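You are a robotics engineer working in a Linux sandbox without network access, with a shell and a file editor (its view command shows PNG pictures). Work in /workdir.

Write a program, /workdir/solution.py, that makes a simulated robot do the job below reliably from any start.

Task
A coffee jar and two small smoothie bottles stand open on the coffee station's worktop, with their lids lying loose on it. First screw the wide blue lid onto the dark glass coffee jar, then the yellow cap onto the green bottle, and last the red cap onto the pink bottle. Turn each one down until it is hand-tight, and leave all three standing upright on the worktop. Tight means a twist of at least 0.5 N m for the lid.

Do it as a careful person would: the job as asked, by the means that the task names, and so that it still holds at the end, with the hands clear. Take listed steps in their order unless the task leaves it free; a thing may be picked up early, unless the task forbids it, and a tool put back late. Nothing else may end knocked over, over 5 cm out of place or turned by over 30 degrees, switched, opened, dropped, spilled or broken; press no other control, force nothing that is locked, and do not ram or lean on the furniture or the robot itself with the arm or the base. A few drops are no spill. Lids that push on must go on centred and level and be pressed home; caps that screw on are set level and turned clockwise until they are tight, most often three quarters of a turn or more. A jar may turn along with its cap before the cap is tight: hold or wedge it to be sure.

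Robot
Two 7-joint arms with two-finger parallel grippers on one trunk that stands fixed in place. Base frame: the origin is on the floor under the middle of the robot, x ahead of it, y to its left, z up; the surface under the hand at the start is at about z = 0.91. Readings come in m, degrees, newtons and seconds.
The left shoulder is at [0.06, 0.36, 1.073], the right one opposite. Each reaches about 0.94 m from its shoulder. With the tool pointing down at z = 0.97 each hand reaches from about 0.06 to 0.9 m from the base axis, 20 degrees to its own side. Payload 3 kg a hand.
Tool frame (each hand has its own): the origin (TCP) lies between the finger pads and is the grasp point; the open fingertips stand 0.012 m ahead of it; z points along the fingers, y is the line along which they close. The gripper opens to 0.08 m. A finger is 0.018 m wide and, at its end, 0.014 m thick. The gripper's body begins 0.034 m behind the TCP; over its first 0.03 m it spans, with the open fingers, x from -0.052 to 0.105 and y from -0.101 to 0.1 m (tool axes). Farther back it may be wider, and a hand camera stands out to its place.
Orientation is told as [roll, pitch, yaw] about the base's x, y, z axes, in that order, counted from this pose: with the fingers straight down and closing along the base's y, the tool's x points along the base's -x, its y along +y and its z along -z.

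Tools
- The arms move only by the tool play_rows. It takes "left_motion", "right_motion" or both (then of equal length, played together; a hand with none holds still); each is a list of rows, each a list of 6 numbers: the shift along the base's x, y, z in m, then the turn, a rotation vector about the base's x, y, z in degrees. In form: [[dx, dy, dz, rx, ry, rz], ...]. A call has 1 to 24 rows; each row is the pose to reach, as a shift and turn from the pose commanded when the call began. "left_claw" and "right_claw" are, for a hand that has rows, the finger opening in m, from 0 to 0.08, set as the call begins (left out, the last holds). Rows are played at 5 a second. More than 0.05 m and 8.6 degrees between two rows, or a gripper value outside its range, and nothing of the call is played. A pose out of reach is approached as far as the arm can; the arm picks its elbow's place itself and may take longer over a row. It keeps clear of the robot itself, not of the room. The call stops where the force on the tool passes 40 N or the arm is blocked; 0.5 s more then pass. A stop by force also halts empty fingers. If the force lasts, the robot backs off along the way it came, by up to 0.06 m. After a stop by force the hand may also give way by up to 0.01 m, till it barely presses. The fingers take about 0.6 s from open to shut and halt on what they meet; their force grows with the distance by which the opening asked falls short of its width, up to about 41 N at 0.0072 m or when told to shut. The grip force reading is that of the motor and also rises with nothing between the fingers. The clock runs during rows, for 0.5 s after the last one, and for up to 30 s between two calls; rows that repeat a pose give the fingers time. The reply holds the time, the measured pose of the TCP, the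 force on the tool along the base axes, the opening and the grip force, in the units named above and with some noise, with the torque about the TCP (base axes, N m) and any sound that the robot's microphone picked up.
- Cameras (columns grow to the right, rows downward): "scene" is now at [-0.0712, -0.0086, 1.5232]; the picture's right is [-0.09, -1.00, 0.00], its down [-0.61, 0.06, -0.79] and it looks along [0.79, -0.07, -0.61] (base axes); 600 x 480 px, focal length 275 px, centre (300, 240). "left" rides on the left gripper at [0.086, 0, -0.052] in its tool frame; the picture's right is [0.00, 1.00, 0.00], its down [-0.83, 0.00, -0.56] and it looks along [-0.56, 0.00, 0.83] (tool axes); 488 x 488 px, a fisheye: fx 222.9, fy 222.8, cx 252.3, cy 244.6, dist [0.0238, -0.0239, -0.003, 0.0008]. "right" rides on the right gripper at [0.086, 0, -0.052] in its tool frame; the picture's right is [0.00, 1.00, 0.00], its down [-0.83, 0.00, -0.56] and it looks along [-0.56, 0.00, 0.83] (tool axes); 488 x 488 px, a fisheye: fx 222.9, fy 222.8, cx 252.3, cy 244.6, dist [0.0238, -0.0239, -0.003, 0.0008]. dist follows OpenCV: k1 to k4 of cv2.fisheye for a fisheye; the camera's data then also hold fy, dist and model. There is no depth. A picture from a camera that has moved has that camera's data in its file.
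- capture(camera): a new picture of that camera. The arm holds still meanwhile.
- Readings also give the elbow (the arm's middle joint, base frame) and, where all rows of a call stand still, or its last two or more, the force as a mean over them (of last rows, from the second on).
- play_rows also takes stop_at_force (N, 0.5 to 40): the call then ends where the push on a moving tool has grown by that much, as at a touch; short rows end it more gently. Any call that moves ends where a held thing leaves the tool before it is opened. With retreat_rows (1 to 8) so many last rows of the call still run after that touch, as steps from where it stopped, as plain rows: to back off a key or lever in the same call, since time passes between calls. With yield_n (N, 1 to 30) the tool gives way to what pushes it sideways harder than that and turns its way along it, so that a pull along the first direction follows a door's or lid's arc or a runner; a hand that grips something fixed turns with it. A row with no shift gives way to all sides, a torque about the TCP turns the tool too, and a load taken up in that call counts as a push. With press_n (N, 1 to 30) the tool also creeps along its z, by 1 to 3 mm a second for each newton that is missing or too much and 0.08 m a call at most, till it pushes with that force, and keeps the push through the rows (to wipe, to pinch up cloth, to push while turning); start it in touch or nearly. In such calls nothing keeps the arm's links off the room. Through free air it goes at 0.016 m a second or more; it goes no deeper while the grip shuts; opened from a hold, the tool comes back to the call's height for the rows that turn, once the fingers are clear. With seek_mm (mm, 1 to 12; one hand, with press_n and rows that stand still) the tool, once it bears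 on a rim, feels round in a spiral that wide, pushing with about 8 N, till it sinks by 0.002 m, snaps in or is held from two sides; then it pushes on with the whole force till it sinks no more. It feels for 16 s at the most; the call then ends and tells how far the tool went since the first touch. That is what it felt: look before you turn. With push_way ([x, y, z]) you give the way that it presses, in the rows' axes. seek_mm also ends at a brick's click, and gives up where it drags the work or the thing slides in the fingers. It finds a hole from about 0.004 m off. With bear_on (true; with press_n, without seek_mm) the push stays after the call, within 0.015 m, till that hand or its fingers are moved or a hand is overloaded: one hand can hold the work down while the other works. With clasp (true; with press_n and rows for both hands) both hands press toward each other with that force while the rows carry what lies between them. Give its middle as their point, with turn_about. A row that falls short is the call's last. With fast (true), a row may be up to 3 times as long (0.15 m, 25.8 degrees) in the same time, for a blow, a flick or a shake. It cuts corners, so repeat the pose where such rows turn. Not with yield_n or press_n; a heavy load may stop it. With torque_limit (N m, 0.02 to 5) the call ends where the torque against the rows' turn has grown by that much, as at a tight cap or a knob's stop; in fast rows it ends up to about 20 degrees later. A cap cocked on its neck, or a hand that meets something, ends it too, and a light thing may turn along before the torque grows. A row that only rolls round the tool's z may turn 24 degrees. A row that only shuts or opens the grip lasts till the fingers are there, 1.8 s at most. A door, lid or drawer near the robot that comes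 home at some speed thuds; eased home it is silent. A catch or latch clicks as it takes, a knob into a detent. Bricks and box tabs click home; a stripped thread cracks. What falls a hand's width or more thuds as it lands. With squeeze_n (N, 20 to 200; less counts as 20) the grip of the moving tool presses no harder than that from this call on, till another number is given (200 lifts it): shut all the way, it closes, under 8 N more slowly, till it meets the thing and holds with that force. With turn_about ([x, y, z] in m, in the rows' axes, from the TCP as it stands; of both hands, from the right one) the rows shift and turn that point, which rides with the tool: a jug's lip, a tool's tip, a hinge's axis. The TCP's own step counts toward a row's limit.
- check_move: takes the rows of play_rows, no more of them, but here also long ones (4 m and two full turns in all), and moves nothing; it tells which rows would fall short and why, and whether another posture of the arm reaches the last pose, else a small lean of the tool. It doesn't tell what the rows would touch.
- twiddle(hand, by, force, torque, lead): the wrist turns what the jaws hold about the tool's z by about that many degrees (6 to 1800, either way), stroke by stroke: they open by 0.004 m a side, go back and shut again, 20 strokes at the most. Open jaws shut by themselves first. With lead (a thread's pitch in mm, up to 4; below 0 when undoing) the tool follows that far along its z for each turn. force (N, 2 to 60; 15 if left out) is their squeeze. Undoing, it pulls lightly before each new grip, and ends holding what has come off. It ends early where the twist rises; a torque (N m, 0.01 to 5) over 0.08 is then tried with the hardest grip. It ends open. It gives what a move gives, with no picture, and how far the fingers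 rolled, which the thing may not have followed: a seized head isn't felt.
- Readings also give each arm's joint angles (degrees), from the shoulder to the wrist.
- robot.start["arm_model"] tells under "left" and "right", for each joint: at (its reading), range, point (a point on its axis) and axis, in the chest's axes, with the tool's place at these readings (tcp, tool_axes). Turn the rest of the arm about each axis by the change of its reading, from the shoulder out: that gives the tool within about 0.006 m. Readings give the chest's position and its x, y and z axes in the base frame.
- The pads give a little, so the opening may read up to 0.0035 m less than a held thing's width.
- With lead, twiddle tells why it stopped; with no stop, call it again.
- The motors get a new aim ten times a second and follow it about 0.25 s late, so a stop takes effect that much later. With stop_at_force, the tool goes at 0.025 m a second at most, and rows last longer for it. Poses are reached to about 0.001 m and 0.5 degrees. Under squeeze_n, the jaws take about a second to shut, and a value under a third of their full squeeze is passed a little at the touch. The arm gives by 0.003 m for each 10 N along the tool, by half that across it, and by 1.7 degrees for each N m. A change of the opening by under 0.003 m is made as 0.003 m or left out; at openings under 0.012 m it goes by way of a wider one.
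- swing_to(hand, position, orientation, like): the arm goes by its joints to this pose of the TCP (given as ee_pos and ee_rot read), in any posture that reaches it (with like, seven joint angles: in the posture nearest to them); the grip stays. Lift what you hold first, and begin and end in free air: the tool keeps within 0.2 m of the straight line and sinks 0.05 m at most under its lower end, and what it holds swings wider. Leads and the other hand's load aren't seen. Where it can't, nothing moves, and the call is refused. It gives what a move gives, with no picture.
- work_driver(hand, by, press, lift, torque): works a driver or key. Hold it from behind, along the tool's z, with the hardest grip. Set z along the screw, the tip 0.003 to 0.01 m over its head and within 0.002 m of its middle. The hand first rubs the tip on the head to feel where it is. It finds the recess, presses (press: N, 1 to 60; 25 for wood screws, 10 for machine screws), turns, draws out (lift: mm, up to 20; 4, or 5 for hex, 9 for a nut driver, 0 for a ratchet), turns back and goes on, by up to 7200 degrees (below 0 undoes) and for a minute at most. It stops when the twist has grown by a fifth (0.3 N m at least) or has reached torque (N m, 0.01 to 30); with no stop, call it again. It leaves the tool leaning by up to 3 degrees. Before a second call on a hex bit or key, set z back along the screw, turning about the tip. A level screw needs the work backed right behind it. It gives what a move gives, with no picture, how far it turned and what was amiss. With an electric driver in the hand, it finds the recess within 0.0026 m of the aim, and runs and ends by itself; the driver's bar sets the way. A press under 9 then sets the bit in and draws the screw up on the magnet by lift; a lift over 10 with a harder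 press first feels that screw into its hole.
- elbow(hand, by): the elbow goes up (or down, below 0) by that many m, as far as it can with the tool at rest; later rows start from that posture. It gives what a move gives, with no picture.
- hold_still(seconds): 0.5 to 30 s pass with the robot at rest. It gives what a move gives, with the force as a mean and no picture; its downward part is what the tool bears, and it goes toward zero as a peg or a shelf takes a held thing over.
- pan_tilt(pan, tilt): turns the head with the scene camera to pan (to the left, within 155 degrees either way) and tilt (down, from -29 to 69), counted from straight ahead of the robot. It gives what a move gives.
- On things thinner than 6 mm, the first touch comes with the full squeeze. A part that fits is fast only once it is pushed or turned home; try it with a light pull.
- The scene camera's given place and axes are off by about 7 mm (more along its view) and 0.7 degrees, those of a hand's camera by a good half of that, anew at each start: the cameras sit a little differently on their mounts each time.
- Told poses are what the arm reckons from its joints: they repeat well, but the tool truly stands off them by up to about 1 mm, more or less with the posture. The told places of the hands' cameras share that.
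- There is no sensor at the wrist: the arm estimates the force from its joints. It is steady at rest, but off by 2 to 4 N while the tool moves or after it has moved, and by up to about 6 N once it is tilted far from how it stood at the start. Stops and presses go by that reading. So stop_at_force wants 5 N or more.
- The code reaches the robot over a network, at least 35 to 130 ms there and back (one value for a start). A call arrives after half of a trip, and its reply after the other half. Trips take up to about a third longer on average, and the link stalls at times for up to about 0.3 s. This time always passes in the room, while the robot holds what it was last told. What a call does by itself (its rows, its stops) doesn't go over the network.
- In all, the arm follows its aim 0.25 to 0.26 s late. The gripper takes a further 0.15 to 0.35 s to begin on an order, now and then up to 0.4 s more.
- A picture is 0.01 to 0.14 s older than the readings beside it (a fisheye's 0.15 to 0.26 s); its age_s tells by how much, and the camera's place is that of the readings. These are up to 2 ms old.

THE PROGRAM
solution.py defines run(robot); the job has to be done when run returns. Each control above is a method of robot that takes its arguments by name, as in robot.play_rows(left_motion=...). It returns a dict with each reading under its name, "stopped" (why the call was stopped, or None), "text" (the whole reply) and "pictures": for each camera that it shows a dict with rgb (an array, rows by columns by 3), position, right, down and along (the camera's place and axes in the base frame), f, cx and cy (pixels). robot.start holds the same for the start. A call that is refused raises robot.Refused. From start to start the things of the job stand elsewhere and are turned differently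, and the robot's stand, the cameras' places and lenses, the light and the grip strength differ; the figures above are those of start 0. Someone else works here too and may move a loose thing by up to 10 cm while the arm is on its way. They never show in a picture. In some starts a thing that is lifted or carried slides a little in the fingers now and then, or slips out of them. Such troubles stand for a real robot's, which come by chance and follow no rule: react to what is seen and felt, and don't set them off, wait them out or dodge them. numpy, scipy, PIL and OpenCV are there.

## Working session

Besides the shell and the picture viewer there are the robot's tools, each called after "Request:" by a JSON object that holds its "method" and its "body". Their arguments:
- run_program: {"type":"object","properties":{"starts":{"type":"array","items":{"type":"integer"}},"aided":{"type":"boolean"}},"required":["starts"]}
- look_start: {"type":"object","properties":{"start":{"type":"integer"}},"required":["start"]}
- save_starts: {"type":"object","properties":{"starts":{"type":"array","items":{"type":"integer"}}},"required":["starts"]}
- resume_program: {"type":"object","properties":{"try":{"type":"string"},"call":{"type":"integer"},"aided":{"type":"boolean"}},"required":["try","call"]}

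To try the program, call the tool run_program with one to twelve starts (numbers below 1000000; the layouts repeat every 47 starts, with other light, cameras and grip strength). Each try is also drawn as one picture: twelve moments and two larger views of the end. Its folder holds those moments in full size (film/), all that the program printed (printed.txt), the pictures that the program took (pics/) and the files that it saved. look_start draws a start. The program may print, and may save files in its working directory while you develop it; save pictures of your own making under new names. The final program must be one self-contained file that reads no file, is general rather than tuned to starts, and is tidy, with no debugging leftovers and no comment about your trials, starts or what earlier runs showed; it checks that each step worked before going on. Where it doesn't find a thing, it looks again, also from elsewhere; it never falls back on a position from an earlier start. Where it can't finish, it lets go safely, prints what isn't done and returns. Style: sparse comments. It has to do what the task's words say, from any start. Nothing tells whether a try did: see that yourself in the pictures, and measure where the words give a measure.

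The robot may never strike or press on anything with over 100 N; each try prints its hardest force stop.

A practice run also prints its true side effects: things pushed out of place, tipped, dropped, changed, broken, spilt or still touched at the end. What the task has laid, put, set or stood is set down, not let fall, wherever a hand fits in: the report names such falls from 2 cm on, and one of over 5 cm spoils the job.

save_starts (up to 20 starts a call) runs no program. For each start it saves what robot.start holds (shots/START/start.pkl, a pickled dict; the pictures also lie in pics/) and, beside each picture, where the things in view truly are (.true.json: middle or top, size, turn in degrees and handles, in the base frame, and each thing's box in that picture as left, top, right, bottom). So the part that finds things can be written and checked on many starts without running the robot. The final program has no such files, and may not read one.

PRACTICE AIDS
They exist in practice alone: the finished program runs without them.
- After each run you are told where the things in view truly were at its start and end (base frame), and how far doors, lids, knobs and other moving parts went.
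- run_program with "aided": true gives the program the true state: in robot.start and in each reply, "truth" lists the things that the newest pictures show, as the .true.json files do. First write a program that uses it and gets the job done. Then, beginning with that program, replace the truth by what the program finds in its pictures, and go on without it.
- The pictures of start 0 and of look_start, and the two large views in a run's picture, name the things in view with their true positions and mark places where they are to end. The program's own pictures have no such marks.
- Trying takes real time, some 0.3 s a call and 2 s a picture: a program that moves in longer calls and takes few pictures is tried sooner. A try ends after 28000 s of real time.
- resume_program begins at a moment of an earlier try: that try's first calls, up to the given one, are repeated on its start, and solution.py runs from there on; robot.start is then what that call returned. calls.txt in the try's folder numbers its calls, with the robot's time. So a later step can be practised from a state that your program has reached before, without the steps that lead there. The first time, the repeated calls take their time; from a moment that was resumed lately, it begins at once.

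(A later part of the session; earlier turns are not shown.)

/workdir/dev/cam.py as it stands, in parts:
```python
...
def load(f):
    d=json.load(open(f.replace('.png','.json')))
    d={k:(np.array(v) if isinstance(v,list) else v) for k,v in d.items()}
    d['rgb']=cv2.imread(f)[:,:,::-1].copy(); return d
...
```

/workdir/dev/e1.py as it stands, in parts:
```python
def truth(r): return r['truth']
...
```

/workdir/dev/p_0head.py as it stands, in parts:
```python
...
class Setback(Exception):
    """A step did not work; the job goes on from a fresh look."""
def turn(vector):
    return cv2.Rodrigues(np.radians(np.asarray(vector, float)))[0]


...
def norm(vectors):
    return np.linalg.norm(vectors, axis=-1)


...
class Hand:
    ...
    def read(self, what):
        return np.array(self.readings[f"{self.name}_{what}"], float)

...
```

Request:
{"method": "run_program", "body": {"starts": [1,2,3,9,14,17,28,29], "aided": true}}

```text
start 1: the program ran to its end; ended at 64 s after 49 calls; force stops 0; side effects: none; picture: runs/010_start1/film.png
truly, at the start (base frame, m): coffee jar middle [0.833, -0.283, 0.991], turned 28.0 degrees; smoothie bottle middle [0.719, -0.06, 0.984], turned -137.0 degrees; smoothie bottle middle [0.787, 0.03, 0.984], turned 14.0 degrees; lid middle [0.69, -0.27, 0.923], turned 90.0 degrees; lid middle [0.68, -0.14, 0.917], turned 90.0 degrees; lid middle [0.68, 0.05, 0.917], turned 90.0 degrees
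truly, at the end (base frame, m): coffee jar middle [0.833, -0.283, 0.991], turned 28.0 degrees; smoothie bottle middle [0.719, -0.06, 0.984], turned -137.0 degrees; smoothie bottle middle [0.787, 0.03, 0.984], turned 14.0 degrees; lid middle [0.68, 0.05, 0.917], turned 90.0 degrees; sugar bowl lid middle [0.885, -0.025, 0.986], turned 90.0 degrees; lid middle [0.68, -0.14, 0.917], turned 90.0 degrees; sugar bowl middle [0.885, -0.025, 0.942], turned 90.0 degrees; slice of bread middle [0.726, 0.26, 0.923]; side plate middle [0.725, 0.26, 0.92], turned 90.0 degrees; pod coffee brewer lid middle [0.966, 0.195, 1.156], turned to -0.0 degrees (shut 0.0, open 100.0); lid middle [0.69, -0.27, 0.923], turned 90.0 degrees; coffee pod middle [0.74, 0.38, 0.928], turned -90.0 degrees; top coffee station drawer middle [0.863, 0.179, 0.787], slid to 0.0 (shut 0.0, open 0.475); kettle switch middle [0.939, -0.217, 0.948], turned to 0.0 degrees (shut 0.0, open 14.0); pod coffee brewer middle [1.029, 0.138, 1.027], turned -90.0 degrees; kettle lid middle [1.037, -0.165, 1.125], turned to -0.0 degrees (shut 0.0, open 82.0)
truly, parts that move: pod coffee brewer lid turns from 0 (shut) to 100 (open) degrees: -0 at the start, -0 to -0 on the way, -0 at the end; toaster browning dial turns from 0 (shut) to 250 (open) degrees: 100 at the start, 100 to 100 on the way, 100 at the end; toaster lever slides from 0 (shut) to 76 (open) mm: -0 at the start, -0 to -0 on the way, -0 at the end; toaster cancel button slides from 0 (shut) to 2 (open) mm: -0 at the start, -0 to -0 on the way, -0 at the end; pod coffee brewer power button slides from 0 (shut) to 3 (open) mm: -0 at the start, -0 to -0 on the way, -0 at the end; pod coffee brewer brew button slides from 0 (shut) to 3 (open) mm: -0 at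 the start, -0 to -0 on the way, -0 at the end; kettle lid turns from 0 (shut) to 82 (open) degrees: -0 at the start, -0 to -0 on the way, -0 at the end; kettle switch turns from 0 (shut) to 14 (open) degrees: 0 at the start, 0 to 0 on the way, 0 at the end
None
None
6 [(0.68, -0.14, 0.917), (0.68, 0.05, 0.917), (0.69, -0.27, 0.923), (0.719, -0.06, 0.984), (0.787, 0.03, 0.984), (0.833, -0.283, 0.991)]

start 2: the program ran to its end; ended at 63 s after 49 calls; force stops 0; side effects: none; picture: runs/010_start2/film.png
truly, at the start (base frame, m): coffee jar middle [0.815, -0.285, 0.991], turned 12.0 degrees; smoothie bottle middle [0.718, -0.205, 0.984], turned 11.0 degrees; smoothie bottle middle [0.771, 0.105, 0.984], turned -179.0 degrees; lid middle [0.63, 0.05, 0.917], turned 90.0 degrees; pod coffee brewer lid middle [0.916, 0.195, 1.156], turned to -0.0 degrees (shut 0.0, open 100.0); slice of bread middle [0.676, 0.26, 0.923]; side plate middle [0.675, 0.26, 0.92], turned 90.0 degrees; sugar bowl lid middle [0.835, -0.025, 0.986], turned 90.0 degrees; lid middle [0.64, -0.27, 0.923], turned 90.0 degrees; coffee pod middle [0.69, 0.38, 0.928], turned -90.0 degrees; lid middle [0.63, -0.14, 0.917], turned 90.0 degrees; sugar bowl middle [0.835, -0.025, 0.942], turned 90.0 degrees; pod coffee brewer brew button middle [1.016, 0.155, 1.147], slid to -0.0 (shut 0.0, open 0.003); coffee pod middle [0.67, 0.44, 0.928], turned -90.0 degrees; pod coffee brewer power button middle [1.016, 0.235, 1.147], slid to -0.0 (shut 0.0, open 0.003)
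truly, at the end (base frame, m): coffee jar middle [0.815, -0.285, 0.991], turned 12.0 degrees; smoothie bottle middle [0.718, -0.205, 0.984], turned 11.0 degrees; smoothie bottle middle [0.771, 0.105, 0.984], turned -179.0 degrees; pod coffee brewer lid middle [0.916, 0.195, 1.156], turned to -0.0 degrees (shut 0.0, open 100.0); sugar bowl lid middle [0.835, -0.025, 0.986], turned 90.0 degrees; sugar bowl middle [0.835, -0.025, 0.942], turned 90.0 degrees; lid middle [0.63, 0.05, 0.917], turned 90.0 degrees; slice of bread middle [0.676, 0.26, 0.923]; side plate middle [0.675, 0.26, 0.92], turned 90.0 degrees; pod coffee brewer middle [0.979, 0.138, 1.027], turned -90.0 degrees; brewer water tank middle [1.039, 0.068, 1.007], turned 90.0 degrees; toaster browning dial middle [0.858, 0.37, 0.948], turned to 100.0 degrees (shut 0.0, open 250.0); top coffee station drawer middle [0.813, 0.179, 0.787], slid to 0.0 (shut 0.0, open 0.475); coffee pod middle [0.69, 0.38, 0.928], turned -90.0 degrees; lid middle [0.63, -0.14, 0.917], turned 90.0 degrees; kettle lid middle [0.987, -0.165, 1.125], turned to -0.0 degrees (shut 0.0, open 82.0)
truly, parts that move: pod coffee brewer lid turns from 0 (shut) to 100 (open) degrees: -0 at the start, -0 to -0 on the way, -0 at the end; pod coffee brewer brew button slides from 0 (shut) to 3 (open) mm: -0 at the start, -0 to -0 on the way, -0 at the end; pod coffee brewer power button slides from 0 (shut) to 3 (open) mm: -0 at the start, -0 to -0 on the way, -0 at the end; toaster browning dial turns from 0 (shut) to 250 (open) degrees: 100 at the start, 100 to 100 on the way, 100 at the end; toaster lever slides from 0 (shut) to 76 (open) mm: -0 at the start, -0 to -0 on the way, -0 at the end; toaster cancel button slides from 0 (shut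) to 2 (open) mm: -0 at the start, -0 to -0 on the way, -0 at the end; kettle lid turns from 0 (shut) to 82 (open) degrees: -0 at the start, -0 to -0 on the way, -0 at the end; kettle switch turns from 0 (shut) to 14 (open) degrees: 0 at the start, 0 to 0 on the way, 0 at the end
None
None
6 [(0.63, -0.14, 0.917), (0.63, 0.05, 0.917), (0.64, -0.27, 0.923), (0.718, -0.205, 0.984), (0.771, 0.105, 0.984), (0.815, -0.285, 0.991)]

start 3: the program ran to its end; ended at 59 s after 49 calls; force stops 0; side effects: none; picture: runs/010_start3/film.png
truly, at the start (base frame, m): coffee jar middle [0.735, -0.15, 0.991], turned 80.0 degrees; smoothie bottle middle [0.662, -0.002, 0.984], turned -34.0 degrees; smoothie bottle middle [0.721, 0.133, 0.984], turned 80.0 degrees; pod coffee brewer lid middle [0.866, 0.245, 1.156], turned to -0.0 degrees (shut 0.0, open 100.0); lid middle [0.59, -0.22, 0.923], turned 90.0 degrees; slice of bread middle [0.626, 0.31, 0.923]; lid middle [0.58, 0.1, 0.917], turned 90.0 degrees; side plate middle [0.625, 0.31, 0.92], turned 90.0 degrees; kettle lid middle [0.937, -0.115, 1.125], turned to -0.0 degrees (shut 0.0, open 82.0); coffee pod middle [0.64, 0.43, 0.928], turned -90.0 degrees; kettle switch middle [0.839, -0.167, 0.948], turned to 0.0 degrees (shut 0.0, open 14.0); sugar bowl lid middle [0.785, 0.025, 0.986], turned 90.0 degrees; lid middle [0.58, -0.09, 0.917], turned 90.0 degrees; pod coffee brewer brew button middle [0.966, 0.205, 1.147], slid to -0.0 (shut 0.0, open 0.003); pod coffee brewer power button middle [0.966, 0.285, 1.147], slid to -0.0 (shut 0.0, open 0.003); coffee pod middle [0.62, 0.49, 0.928], turned -90.0 degrees
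truly, at the end (base frame, m): coffee jar middle [0.735, -0.15, 0.991], turned 80.0 degrees; smoothie bottle middle [0.662, -0.002, 0.984], turned -34.0 degrees; smoothie bottle middle [0.721, 0.133, 0.984], turned 80.0 degrees; sugar bowl lid middle [0.785, 0.025, 0.986], turned 90.0 degrees; pod coffee brewer lid middle [0.866, 0.245, 1.156], turned to -0.0 degrees (shut 0.0, open 100.0); sugar bowl middle [0.785, 0.025, 0.942], turned 90.0 degrees; lid middle [0.58, 0.1, 0.917], turned 90.0 degrees; pod coffee brewer middle [0.929, 0.188, 1.027], turned -90.0 degrees; slice of bread middle [0.626, 0.31, 0.923]; side plate middle [0.625, 0.31, 0.92], turned 90.0 degrees; brewer water tank middle [0.989, 0.118, 1.007], turned 90.0 degrees; lid middle [0.58, -0.09, 0.917], turned 90.0 degrees; kettle lid middle [0.937, -0.115, 1.125], turned to -0.0 degrees (shut 0.0, open 82.0); toaster browning dial middle [0.808, 0.42, 0.948], turned to 100.0 degrees (shut 0.0, open 250.0); top coffee station drawer middle [0.763, 0.229, 0.787], slid to 0.0 (shut 0.0, open 0.475); coffee pod middle [0.64, 0.43, 0.928], turned -90.0 degrees
truly, parts that move: pod coffee brewer lid turns from 0 (shut) to 100 (open) degrees: -0 at the start, -0 to -0 on the way, -0 at the end; kettle lid turns from 0 (shut) to 82 (open) degrees: -0 at the start, -0 to -0 on the way, -0 at the end; kettle switch turns from 0 (shut) to 14 (open) degrees: 0 at the start, 0 to 0 on the way, 0 at the end; pod coffee brewer brew button slides from 0 (shut) to 3 (open) mm: -0 at the start, -0 to -0 on the way, -0 at the end; pod coffee brewer power button slides from 0 (shut) to 3 (open) mm: -0 at the start, -0 to -0 on the way, -0 at the end; toaster browning dial turns from 0 (shut) to 250 (open) degrees: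 100 at the start, 100 to 100 on the way, 100 at the end; toaster lever slides from 0 (shut) to 76 (open) mm: -0 at the start, -0 to -0 on the way, -0 at the end; toaster cancel button slides from 0 (shut) to 2 (open) mm: -0 at the start, -0 to -0 on the way, -0 at the end
None
None
6 [(0.58, -0.09, 0.917), (0.58, 0.1, 0.917), (0.59, -0.22, 0.923), (0.662, -0.002, 0.984), (0.721, 0.133, 0.984), (0.735, -0.15, 0.991)]

start 9: the program ran to its end; ended at 66 s after 49 calls; force stops 0; side effects: none; picture: runs/010_start9/film.png
truly, at the start (base frame, m): coffee jar middle [0.793, -0.112, 0.991], turned 91.0 degrees; smoothie bottle middle [0.664, 0.034, 0.984], turned -14.0 degrees; smoothie bottle middle [0.749, 0.178, 0.984], turned -15.0 degrees; pod coffee brewer lid middle [0.866, 0.245, 1.156], turned to -0.0 degrees (shut 0.0, open 100.0); slice of bread middle [0.625, 0.311, 0.923]; side plate middle [0.625, 0.31, 0.92], turned 90.0 degrees; coffee pod middle [0.64, 0.43, 0.928], turned -90.0 degrees; pod coffee brewer power button middle [0.966, 0.285, 1.147], slid to -0.0 (shut 0.0, open 0.003); pod coffee brewer brew button middle [0.966, 0.205, 1.147], slid to -0.0 (shut 0.0, open 0.003); lid middle [0.58, 0.1, 0.917], turned 90.0 degrees; lid middle [0.59, -0.22, 0.923], turned 90.0 degrees; toaster browning dial middle [0.807, 0.42, 0.948], turned to 100.0 degrees (shut 0.0, open 250.0); coffee pod middle [0.62, 0.49, 0.928], turned -90.0 degrees; sugar bowl lid middle [0.785, 0.025, 0.986], turned 90.0 degrees; pod coffee brewer middle [0.928, 0.188, 1.027], turned -90.0 degrees; toaster lever middle [0.917, 0.45, 1.036], slid to -0.0 (shut 0.0, open 0.076)
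truly, at the end (base frame, m): coffee jar middle [0.793, -0.112, 0.991], turned 91.0 degrees; smoothie bottle middle [0.664, 0.034, 0.984], turned -14.0 degrees; smoothie bottle middle [0.749, 0.178, 0.984], turned -15.0 degrees; pod coffee brewer lid middle [0.866, 0.245, 1.156], turned to -0.0 degrees (shut 0.0, open 100.0); sugar bowl lid middle [0.785, 0.025, 0.986], turned 90.0 degrees; pod coffee brewer brew button middle [0.966, 0.205, 1.147], slid to -0.0 (shut 0.0, open 0.003); sugar bowl middle [0.785, 0.025, 0.942], turned 90.0 degrees; pod coffee brewer middle [0.928, 0.188, 1.027], turned -90.0 degrees; slice of bread middle [0.625, 0.311, 0.923]; lid middle [0.58, 0.1, 0.917], turned 90.0 degrees; side plate middle [0.625, 0.31, 0.92], turned 90.0 degrees; brewer water tank middle [0.989, 0.118, 1.007], turned 90.0 degrees; toaster browning dial middle [0.807, 0.42, 0.948], turned to 100.0 degrees (shut 0.0, open 250.0); toaster lever middle [0.917, 0.45, 1.036], slid to -0.0 (shut 0.0, open 0.076); coffee pod middle [0.64, 0.43, 0.928], turned -90.0 degrees; top coffee station drawer middle [0.762, 0.23, 0.787], slid to 0.0 (shut 0.0, open 0.475)
truly, parts that move: pod coffee brewer lid turns from 0 (shut) to 100 (open) degrees: -0 at the start, -0 to -0 on the way, -0 at the end; pod coffee brewer power button slides from 0 (shut) to 3 (open) mm: -0 at the start, -0 to -0 on the way, -0 at the end; pod coffee brewer brew button slides from 0 (shut) to 3 (open) mm: -0 at the start, -0 to -0 on the way, -0 at the end; toaster browning dial turns from 0 (shut) to 250 (open) degrees: 100 at the start, 100 to 100 on the way, 100 at the end; toaster lever slides from 0 (shut) to 76 (open) mm: -0 at the start, -0 to -0 on the way, -0 at the end; toaster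 cancel button slides from 0 (shut) to 2 (open) mm: -0 at the start, -0 to -0 on the way, -0 at the end; kettle lid turns from 0 (shut) to 82 (open) degrees: -0 at the start, -0 to -0 on the way, -0 at the end; kettle switch turns from 0 (shut) to 14 (open) degrees: 0 at the start, 0 to 0 on the way, 0 at the end
None
None
6 [(0.58, -0.09, 0.917), (0.58, 0.1, 0.917), (0.59, -0.22, 0.923), (0.664, 0.034, 0.984), (0.749, 0.178, 0.984), (0.793, -0.112, 0.991)]

start 14: the program ran to its end; ended at 66 s after 49 calls; force stops 0; side effects: none; picture: runs/010_start14/film.png
truly, at the start (base frame, m): coffee jar middle [0.808, -0.305, 0.991], turned 38.0 degrees; smoothie bottle middle [0.712, -0.022, 0.984], turned -11.0 degrees; smoothie bottle middle [0.841, 0.077, 0.984], turned -41.0 degrees; lid middle [0.69, -0.27, 0.923], turned 90.0 degrees; lid middle [0.68, -0.14, 0.917], turned 90.0 degrees; lid middle [0.68, 0.05, 0.917], turned 90.0 degrees
truly, at the end (base frame, m): coffee jar middle [0.808, -0.305, 0.991], turned 38.0 degrees; smoothie bottle middle [0.712, -0.022, 0.984], turned -11.0 degrees; smoothie bottle middle [0.841, 0.077, 0.984], turned -41.0 degrees; pod coffee brewer lid middle [0.966, 0.195, 1.156], turned to -0.0 degrees (shut 0.0, open 100.0); sugar bowl lid middle [0.885, -0.025, 0.986], turned 90.0 degrees; sugar bowl middle [0.885, -0.025, 0.942], turned 90.0 degrees; lid middle [0.68, 0.05, 0.917], turned 90.0 degrees; pod coffee brewer middle [1.029, 0.138, 1.027], turned -90.0 degrees; brewer water tank middle [1.089, 0.068, 1.007], turned 90.0 degrees; slice of bread middle [0.726, 0.26, 0.923]; side plate middle [0.725, 0.26, 0.92], turned 90.0 degrees; kettle lid middle [1.037, -0.165, 1.125], turned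 to -0.0 degrees (shut 0.0, open 82.0); lid middle [0.68, -0.14, 0.917], turned 90.0 degrees; toaster browning dial middle [0.908, 0.37, 0.948], turned to 100.0 degrees (shut 0.0, open 250.0); top coffee station drawer middle [0.863, 0.179, 0.787], slid to 0.0 (shut 0.0, open 0.475); kettle middle [1.036, -0.193, 1.024], turned -90.0 degrees
truly, parts that move: pod coffee brewer lid turns from 0 (shut) to 100 (open) degrees: -0 at the start, -0 to -0 on the way, -0 at the end; toaster browning dial turns from 0 (shut) to 250 (open) degrees: 100 at the start, 100 to 100 on the way, 100 at the end; toaster lever slides from 0 (shut) to 76 (open) mm: -0 at the start, -0 to -0 on the way, -0 at the end; toaster cancel button slides from 0 (shut) to 2 (open) mm: -0 at the start, -0 to -0 on the way, -0 at the end; pod coffee brewer power button slides from 0 (shut) to 3 (open) mm: -0 at the start, -0 to -0 on the way, -0 at the end; pod coffee brewer brew button slides from 0 (shut) to 3 (open) mm: -0 at the start, -0 to -0 on the way, -0 at the end; kettle lid turns from 0 (shut) to 82 (open) degrees: -0 at the start, -0 to -0 on the way, -0 at the end; kettle switch turns from 0 (shut) to 14 (open) degrees: 0 at the start, 0 to 0 on the way, 0 at the end
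None
None
6 [(0.68, -0.14, 0.917), (0.68, 0.05, 0.917), (0.69, -0.27, 0.923), (0.712, -0.022, 0.984), (0.808, -0.305, 0.991), (0.841, 0.077, 0.984)]

start 17: the program ran to its end; ended at 66 s after 49 calls; force stops 0; side effects: none; picture: runs/010_start17/film.png
truly, at the start (base frame, m): coffee jar middle [0.727, -0.177, 0.991], turned -94.0 degrees; smoothie bottle middle [0.735, -0.071, 0.984], turned 170.0 degrees; smoothie bottle middle [0.804, 0.304, 0.984], turned -73.0 degrees; slice of bread middle [0.676, 0.261, 0.923]; pod coffee brewer lid middle [0.916, 0.195, 1.156], turned to -0.0 degrees (shut 0.0, open 100.0); side plate middle [0.675, 0.26, 0.92], turned 90.0 degrees; lid middle [0.64, -0.27, 0.923], turned 90.0 degrees; coffee pod middle [0.69, 0.38, 0.928], turned -90.0 degrees; coffee pod middle [0.67, 0.44, 0.928], turned -90.0 degrees; lid middle [0.63, -0.14, 0.917], turned 90.0 degrees; lid middle [0.63, 0.05, 0.917], turned 90.0 degrees; toaster browning dial middle [0.857, 0.37, 0.948], turned to 100.0 degrees (shut 0.0, open 250.0); kettle lid middle [0.987, -0.165, 1.125], turned to -0.0 degrees (shut 0.0, open 82.0)
truly, at the end (base frame, m): coffee jar middle [0.727, -0.177, 0.991], turned -94.0 degrees; smoothie bottle middle [0.735, -0.071, 0.984], turned 170.0 degrees; smoothie bottle middle [0.804, 0.304, 0.984], turned -73.0 degrees; pod coffee brewer lid middle [0.916, 0.195, 1.156], turned to -0.0 degrees (shut 0.0, open 100.0); toaster browning dial middle [0.857, 0.37, 0.948], turned to 100.0 degrees (shut 0.0, open 250.0); toaster lever middle [0.967, 0.4, 1.036], slid to -0.0 (shut 0.0, open 0.076); toaster cancel button middle [0.861, 0.43, 0.948], slid to -0.0 (shut 0.0, open 0.002); coffee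 pod middle [0.69, 0.38, 0.928], turned -90.0 degrees; slice of bread middle [0.676, 0.261, 0.923]; side plate middle [0.675, 0.26, 0.92], turned 90.0 degrees; toaster middle [0.998, 0.4, 1.005], turned -90.0 degrees; pod coffee brewer middle [0.978, 0.138, 1.027], turned -90.0 degrees; coffee pod middle [0.67, 0.44, 0.928], turned -90.0 degrees; top coffee station drawer middle [0.812, 0.18, 0.787], slid to 0.0 (shut 0.0, open 0.475); brewer water tank middle [1.039, 0.068, 1.007], turned 90.0 degrees; sugar bowl lid middle [0.835, -0.025, 0.986], turned 90.0 degrees
truly, parts that move: pod coffee brewer lid turns from 0 (shut) to 100 (open) degrees: -0 at the start, -0 to -0 on the way, -0 at the end; toaster browning dial turns from 0 (shut) to 250 (open) degrees: 100 at the start, 100 to 100 on the way, 100 at the end; kettle lid turns from 0 (shut) to 82 (open) degrees: -0 at the start, -0 to -0 on the way, -0 at the end; toaster lever slides from 0 (shut) to 76 (open) mm: -0 at the start, -0 to -0 on the way, -0 at the end; pod coffee brewer power button slides from 0 (shut) to 3 (open) mm: -0 at the start, -0 to -0 on the way, -0 at the end; pod coffee brewer brew button slides from 0 (shut) to 3 (open) mm: -0 at the start, -0 to -0 on the way, -0 at the end; toaster cancel button slides from 0 (shut) to 2 (open) mm: -0 at the start, -0 to -0 on the way, -0 at the end; kettle switch turns from 0 (shut) to 14 (open) degrees: 0 at the start, 0 to 0 on the way, 0 at the end
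None
None
6 [(0.63, -0.14, 0.917), (0.63, 0.05, 0.917), (0.64, -0.27, 0.923), (0.727, -0.177, 0.991), (0.735, -0.071, 0.984), (0.804, 0.304, 0.984)]

start 28: the program ran to its end; ended at 59 s after 49 calls; force stops 0; side effects: none; picture: runs/010_start28/film.png
truly, at the start (base frame, m): coffee jar middle [0.731, -0.147, 0.991], turned -42.0 degrees; smoothie bottle middle [0.677, -0.27, 0.984], turned -153.0 degrees; smoothie bottle middle [0.696, 0.069, 0.984], turned -94.0 degrees; lid middle [0.58, 0.1, 0.917], turned 90.0 degrees; lid middle [0.59, -0.22, 0.923], turned 90.0 degrees; pod coffee brewer lid middle [0.866, 0.245, 1.156], turned to -0.0 degrees (shut 0.0, open 100.0); sugar bowl lid middle [0.785, 0.025, 0.986], turned 90.0 degrees; lid middle [0.58, -0.09, 0.917], turned 90.0 degrees; slice of bread middle [0.626, 0.31, 0.923]; sugar bowl middle [0.785, 0.025, 0.942], turned 90.0 degrees; side plate middle [0.625, 0.31, 0.92], turned 90.0 degrees
truly, at the end (base frame, m): coffee jar middle [0.731, -0.147, 0.991], turned -42.0 degrees; smoothie bottle middle [0.677, -0.27, 0.984], turned -153.0 degrees; smoothie bottle middle [0.696, 0.069, 0.984], turned -94.0 degrees; lid middle [0.58, 0.1, 0.917], turned 90.0 degrees; sugar bowl lid middle [0.785, 0.025, 0.986], turned 90.0 degrees; lid middle [0.58, -0.09, 0.917], turned 90.0 degrees; sugar bowl middle [0.785, 0.025, 0.942], turned 90.0 degrees; slice of bread middle [0.626, 0.31, 0.923]; side plate middle [0.625, 0.31, 0.92], turned 90.0 degrees; pod coffee brewer lid middle [0.866, 0.245, 1.156], turned to -0.0 degrees (shut 0.0, open 100.0); lid middle [0.59, -0.22, 0.923], turned 90.0 degrees; coffee pod middle [0.64, 0.43, 0.928], turned -90.0 degrees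; top coffee station drawer middle [0.763, 0.229, 0.787], slid to 0.0 (shut 0.0, open 0.475); kettle switch middle [0.839, -0.167, 0.948], turned to 0.0 degrees (shut 0.0, open 14.0); kettle lid middle [0.937, -0.115, 1.125], turned to -0.0 degrees (shut 0.0, open 82.0); pod coffee brewer middle [0.929, 0.188, 1.027], turned -90.0 degrees
truly, parts that move: pod coffee brewer lid turns from 0 (shut) to 100 (open) degrees: -0 at the start, -0 to -0 on the way, -0 at the end; pod coffee brewer power button slides from 0 (shut) to 3 (open) mm: -0 at the start, -0 to -0 on the way, -0 at the end; toaster browning dial turns from 0 (shut) to 250 (open) degrees: 100 at the start, 100 to 100 on the way, 100 at the end; toaster lever slides from 0 (shut) to 76 (open) mm: -0 at the start, -0 to -0 on the way, -0 at the end; pod coffee brewer brew button slides from 0 (shut) to 3 (open) mm: -0 at the start, -0 to -0 on the way, -0 at the end; toaster cancel button slides from 0 (shut) to 2 (open) mm: -0 at the start, -0 to -0 on the way, -0 at the end; kettle lid turns from 0 (shut) to 82 (open) degrees: -0 at the start, -0 to -0 on the way, -0 at the end; kettle switch turns from 0 (shut) to 14 (open) degrees: 0 at the start, 0 to 0 on the way, 0 at the end
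None
None
6 [(0.58, -0.09, 0.917), (0.58, 0.1, 0.917), (0.59, -0.22, 0.923), (0.677, -0.27, 0.984), (0.696, 0.069, 0.984), (0.731, -0.147, 0.991)]

start 29: the program ran to its end; ended at 63 s after 49 calls; force stops 0; side effects: none; picture: runs/010_start29/film.png
truly, at the start (base frame, m): coffee jar middle [0.647, 0.048, 0.991], turned -177.0 degrees; smoothie bottle middle [0.554, 0.077, 0.984], turned 91.0 degrees; smoothie bottle middle [0.691, 0.226, 0.984], turned 168.0 degrees; pod coffee brewer lid middle [0.866, 0.295, 1.156], turned to -0.0 degrees (shut 0.0, open 100.0); slice of bread middle [0.626, 0.36, 0.923]; side plate middle [0.625, 0.36, 0.92], turned 90.0 degrees; lid middle [0.59, -0.17, 0.923], turned 90.0 degrees; lid middle [0.58, 0.15, 0.917], turned 90.0 degrees; coffee pod middle [0.64, 0.48, 0.928], turned -90.0 degrees; pod coffee brewer power button middle [0.966, 0.335, 1.147], slid to -0.0 (shut 0.0, open 0.003); pod coffee brewer brew button middle [0.966, 0.255, 1.147], slid to -0.0 (shut 0.0, open 0.003); lid middle [0.58, -0.04, 0.917], turned 90.0 degrees; coffee pod middle [0.62, 0.54, 0.928], turned -90.0 degrees; toaster browning dial middle [0.808, 0.47, 0.948], turned to 100.0 degrees (shut 0.0, open 250.0); sugar bowl lid middle [0.785, 0.075, 0.986], turned 90.0 degrees; kettle lid middle [0.937, -0.065, 1.125], turned to -0.0 degrees (shut 0.0, open 82.0)
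truly, at the end (base frame, m): coffee jar middle [0.647, 0.048, 0.991], turned -177.0 degrees; smoothie bottle middle [0.554, 0.077, 0.984], turned 91.0 degrees; smoothie bottle middle [0.691, 0.226, 0.984], turned 168.0 degrees; pod coffee brewer lid middle [0.866, 0.295, 1.156], turned to -0.0 degrees (shut 0.0, open 100.0); sugar bowl lid middle [0.785, 0.075, 0.986], turned 90.0 degrees; lid middle [0.58, 0.15, 0.917], turned 90.0 degrees; slice of bread middle [0.626, 0.36, 0.923]; side plate middle [0.625, 0.36, 0.92], turned 90.0 degrees; sugar bowl middle [0.785, 0.075, 0.942], turned 90.0 degrees; pod coffee brewer middle [0.929, 0.238, 1.027], turned -90.0 degrees; toaster browning dial middle [0.808, 0.47, 0.948], turned to 100.0 degrees (shut 0.0, open 250.0); coffee pod middle [0.64, 0.48, 0.928], turned -90.0 degrees; brewer water tank middle [0.989, 0.168, 1.007], turned 90.0 degrees; top coffee station drawer middle [0.763, 0.279, 0.787], slid to 0.0 (shut 0.0, open 0.475); lid middle [0.58, -0.04, 0.917], turned 90.0 degrees; toaster lever middle [0.917, 0.5, 1.036], slid to -0.0 (shut 0.0, open 0.076)
truly, parts that move: pod coffee brewer lid turns from 0 (shut) to 100 (open) degrees: -0 at the start, -0 to -0 on the way, -0 at the end; pod coffee brewer power button slides from 0 (shut) to 3 (open) mm: -0 at the start, -0 to -0 on the way, -0 at the end; pod coffee brewer brew button slides from 0 (shut) to 3 (open) mm: -0 at the start, -0 to -0 on the way, -0 at the end; toaster browning dial turns from 0 (shut) to 250 (open) degrees: 100 at the start, 100 to 100 on the way, 100 at the end; kettle lid turns from 0 (shut) to 82 (open) degrees: -0 at the start, -0 to -0 on the way, -0 at the end; kettle switch turns from 0 (shut) to 14 (open) degrees: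 0 at the start, 0 to 0 on the way, 0 at the end; toaster lever slides from 0 (shut) to 76 (open) mm: -0 at the start, -0 to -0 on the way, -0 at the end; toaster cancel button slides from 0 (shut) to 2 (open) mm: -0 at the start, -0 to -0 on the way, -0 at the end
None
None
6 [(0.554, 0.077, 0.984), (0.58, -0.04, 0.917), (0.58, 0.15, 0.917), (0.59, -0.17, 0.923), (0.647, 0.048, 0.991), (0.691, 0.226, 0.984)]
```

```bash
cd /workdir
cat > dev/p_1view.py <<'E'


CELL = 0.002
GRID_X, GRID_Y = np.meshgrid(np.arange(0.36, 1.1, CELL), np.arange(-0.6, 0.6, CELL), indexing="ij")
GRID = np.dstack([GRID_X, GRID_Y])
CORNER = GRID[0, 0]


def blur(image, sigma):
    return cv2.GaussianBlur(np.asarray(image, np.float32), (0, 0), sigma)


def pick(image, column, row, outside=0.0):
    """Samples an image at fractional pixels, given in arrays of any shape."""
    flat = [np.asarray(a, np.float32).reshape(-1, a.shape[-1]) for a in (column, row)]
    values = cv2.remap(image, *flat, cv2.INTER_LINEAR, borderMode=cv2.BORDER_CONSTANT, borderValue=outside)
    return values.reshape(column.shape + image.shape[2:])


def on_map(layer, xy, outside=0.0):
    cells = (np.atleast_2d(xy) - CORNER) / CELL
    return pick(np.asarray(layer, np.float32), cells[..., 1], cells[..., 0], outside)


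def at_height(xy, z):
    return np.concatenate([xy, np.broadcast_to(z, xy.shape[:-1])[..., None]], axis=-1)


def likeness(a, b, sigma=2.6):
    """Local correlation of two grain images."""
    return blur(a * b, sigma) / np.sqrt((blur(a * a, sigma) + 4e-4) * (blur(b * b, sigma) + 4e-4))


class View:
    """A picture of a hand camera. The mount holds that camera's six corrections."""

    def __init__(self, picture, mount):
        self.data, self.mount = picture, mount
        self.rgb = np.asarray(picture["rgb"], np.float32)
        self.told = np.array([picture["right"], picture["down"], picture["along"]], float)
        self.lens = np.array([picture["f"], picture["fy"]], float)
        self.centre = np.array([picture["cx"], picture["cy"]], float)
        rows, columns = np.indices(self.rgb.shape[:2])
        self.clear = (np.hypot(columns - self.centre[0], rows - self.centre[1]) < 0.485 * len(rows)).astype(np.float32)

    def pose(self, mount=None):
        mount = self.mount if mount is None else mount
        return self.data["position"] + mount[3:] @ self.told, turn(mount[:3]) @ self.told

    @property
    def eye(self):
        return self.pose()[0]

    def bend(self, angle):
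        return angle * np.polyval([*self.data["dist"][::-1], 1], angle * angle)

    def pixels(self, points):
        eye, axes = self.pose()
        local = (points - eye) @ axes.T
        radius = np.hypot(local[..., 0], local[..., 1]) + 1e-9
        angle = np.arctan2(radius, local[..., 2])
        scale = np.where(angle < 1.4, self.bend(angle), angle) / radius
        return (self.centre[0] + self.lens[0] * scale * local[..., 0],
                self.centre[1] + self.lens[1] * scale * local[..., 1])

    def sample(self, image, points):
        return pick(image, *self.pixels(points))

    def mask_out(self, points):
        """Hides the convex body spanned by the points."""
        corners = np.column_stack(self.pixels(points))
        cv2.fillConvexPoly(self.clear, cv2.convexHull(np.round(corners).astype(np.int32)), 0.0)

    def grain(self, top):
        """The picture laid onto the worktop's plane: its fine texture, and where that counts."""
        points = at_height(GRID, top)
        columns, rows = self.pixels(points)
        grey = blur(self.rgb.mean(axis=2), float(np.clip(0.16 / (self.eye[2] - top), 0.5, 1.5)))
        grey = np.log(pick(grey, columns, rows) + 8)
        reach = norm(points - self.eye)
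        valid = (pick(self.clear, columns, rows) > 0.99) & (reach ** 2 < 1.25 * (self.eye[2] - top))
        weight = valid.astype(np.float32)
        fine = blur(grey * weight, 0.9) / (blur(weight, 0.9) + 1e-6) - blur(grey * weight, 2.8) / (blur(weight, 2.8) + 1e-6)
        return np.clip(fine, -0.25, 0.25) * weight, valid


def match_patches(a, b, search):
    """Map places of the patches of a, and where each is found in b."""
    half, pairs = 10, []
    both = cv2.erode((a[1] & b[1]).astype(np.uint8), np.ones((2 * half + 1,) * 2, np.uint8))
    edge = half + search
    for i in range(edge, len(both) - edge, 18):
        for j in edge + 18 * np.flatnonzero(both[i, edge:-edge:18]):
            patch = a[0][i - half:i + half + 1, j - half:j + half + 1]
            if cv2.cornerMinEigenVal(patch, 15)[half, half] < 1e-4:
                continue
            fit = cv2.matchTemplate(b[0][i - edge:i + edge + 1, j - edge:j + edge + 1], patch, cv2.TM_CCOEFF_NORMED)
            _, best, _, (v, u) = cv2.minMaxLoc(fit)
            if best > 0.7 and 0 < u < 2 * search and 0 < v < 2 * search:
                lines = fit[u - 1:u + 2, v], fit[u, v - 1:v + 2]
                fine = [0.5 * (low - high) / (low + high - 2 * mid - 1e-9) for low, mid, high in lines]
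                pairs.append([GRID[i, j], GRID[i, j] + CELL * (np.array([u, v]) - search + fine)])
    return np.array(pairs).reshape(-1, 2, 2)


def calibrate(views, mounts, top):
    """Corrects the mounts in place so that all views agree on the worktop; returns its height."""
    guess = top
    owner = [next(k for k, mount in enumerate(mounts) if mount is view.mount) for view in views]
    for search, scale in ((10, 0.003), (3, 0.0008)):
        grains = [view.grain(top) for view in views]
        rays, seen_by = [], []
        for a in range(len(views)):
            for b in range(a):
                pairs = at_height(match_patches(grains[a], grains[b], search), top)
                local = [(pairs[:, k] - views[n].eye) @ views[n].pose()[1].T for k, n in enumerate((a, b))]
                rays.append(np.stack(local, axis=1))
                seen_by.append(np.tile([a, b], (len(pairs), 1)))
        rays, seen_by = np.concatenate(rays), np.concatenate(seen_by)
        if len(rays) < 100:
            raise Setback("the pictures show too little of the worktop")

        def misfit(x):
            poses = [view.pose(x[6 * k:6 * k + 6]) for view, k in zip(views, owner)]
            eyes, axes = (np.array(part)[seen_by] for part in zip(*poses))
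            ways = np.einsum("nki,nkij->nkj", rays, axes)
            hits = eyes[..., :2] + ways[..., :2] * ((x[12] - eyes[..., 2]) / ways[..., 2])[..., None]
            prior = np.r_[x[:12] / np.tile([1.0] * 3 + [0.01] * 3, 2), (x[12] - guess) / 0.004]
            return np.r_[(hits[:, 0] - hits[:, 1]).ravel() / scale, prior]

        x = least_squares(misfit, np.r_[mounts[0], mounts[1], top], loss="cauchy",
                          x_scale=([1.0] * 3 + [0.005] * 3) * 2 + [0.005], max_nfev=25).x
        mounts[0][:], mounts[1][:], top = x[:6], x[6:12], x[12]
    calibrate.res = misfit(x)[:-13] * scale
    return top
E
cat > dev/vt.py <<'E'
import sys,pickle,time,glob
exec(open('/workdir/dev/p_0head.py').read()); exec(open('/workdir/dev/p_1view.py').read())
np.set_printoptions(precision=4,suppress=True,linewidth=200)
def loadrun(d):
    D=pickle.load(open(d+'/views.pkl','rb'))
    mounts={'left':np.zeros(6),'right':np.zeros(6)}
    V=[]
    for v in D['views']:
        w=View(v['pic'],mounts[v['cam']]); w.tag=v['tag']; w.truth=v['truth']; w.rd=v['rd']; w.cam=v['cam']; V.append(w)
    return D,mounts,V
E
cat > dev/t1.py <<'E'
exec(open('/workdir/dev/vt.py').read())
for d in sorted(glob.glob('/workdir/runs/010_*')):
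    D,mounts,V=loadrun(d)
    S=[v for v in V if v.tag in('start','survey')]
    t=time.time(); top=calibrate(S,list(mounts.values()),0.91)
    r=np.abs(calibrate.res)
    print(d[-7:],'%.4f'%top,mounts['left'],mounts['right'],len(r)//2,'med %.2f mm'%(np.median(r)*1000),'%.1fs'%(time.time()-t))
E
python3 dev/t1.py
```

```text
_start1 0.9122 [ 0.106   0.0497  0.3694  0.0042  0.002  -0.0099] [ 0.2602  0.2299  0.4423  0.0001 -0.0046 -0.0034] 3539 med 0.93 mm 7.7s
start14 0.9062 [ 0.099  -0.7743  0.4758 -0.0006 -0.0038 -0.0009] [-0.0312  0.208   0.1601 -0.0046 -0.0007 -0.0006] 3757 med 0.64 mm 8.6s
start17 0.9107 [ 0.2689  0.0852 -0.1908  0.0043  0.0009 -0.0063] [ 0.2432 -0.1555  0.0245  0.0009  0.0048  0.005 ] 4477 med 0.82 mm 9.0s
_start2 0.9130 [ 0.143  -0.1355  0.0259 -0.0003 -0.0007  0.0033] [ 0.2211 -0.1438  0.2389  0.0004  0.0013 -0.0037] 4827 med 0.78 mm 9.4s
start28 0.9105 [ 0.1171 -0.2432 -0.3487 -0.0012  0.0054  0.001 ] [ 0.5939  0.2136  0.2575 -0.0005  0.0001  0.0002] 4619 med 0.93 mm 9.0s
start29 0.9117 [ 0.255   0.1638 -0.1379  0.0013 -0.     -0.0042] [ 0.0896  0.0726 -0.1769 -0.0002  0.0025 -0.0091] 4255 med 0.85 mm 8.6s
_start3 0.9101 [-0.071  -0.1325  0.4204  0.0013  0.0024 -0.0011] [ 0.5857 -0.0346  0.5048  0.0001 -0.0014 -0.0091] 4388 med 0.65 mm 9.3s
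_start9 0.9098 [ 0.2429 -0.1243 -0.3299 -0.0012 -0.0019  0.0022] [ 0.243   0.4998  0.1966  0.0032 -0.0007 -0.002 ] 4967 med 0.60 mm 9.3s
```

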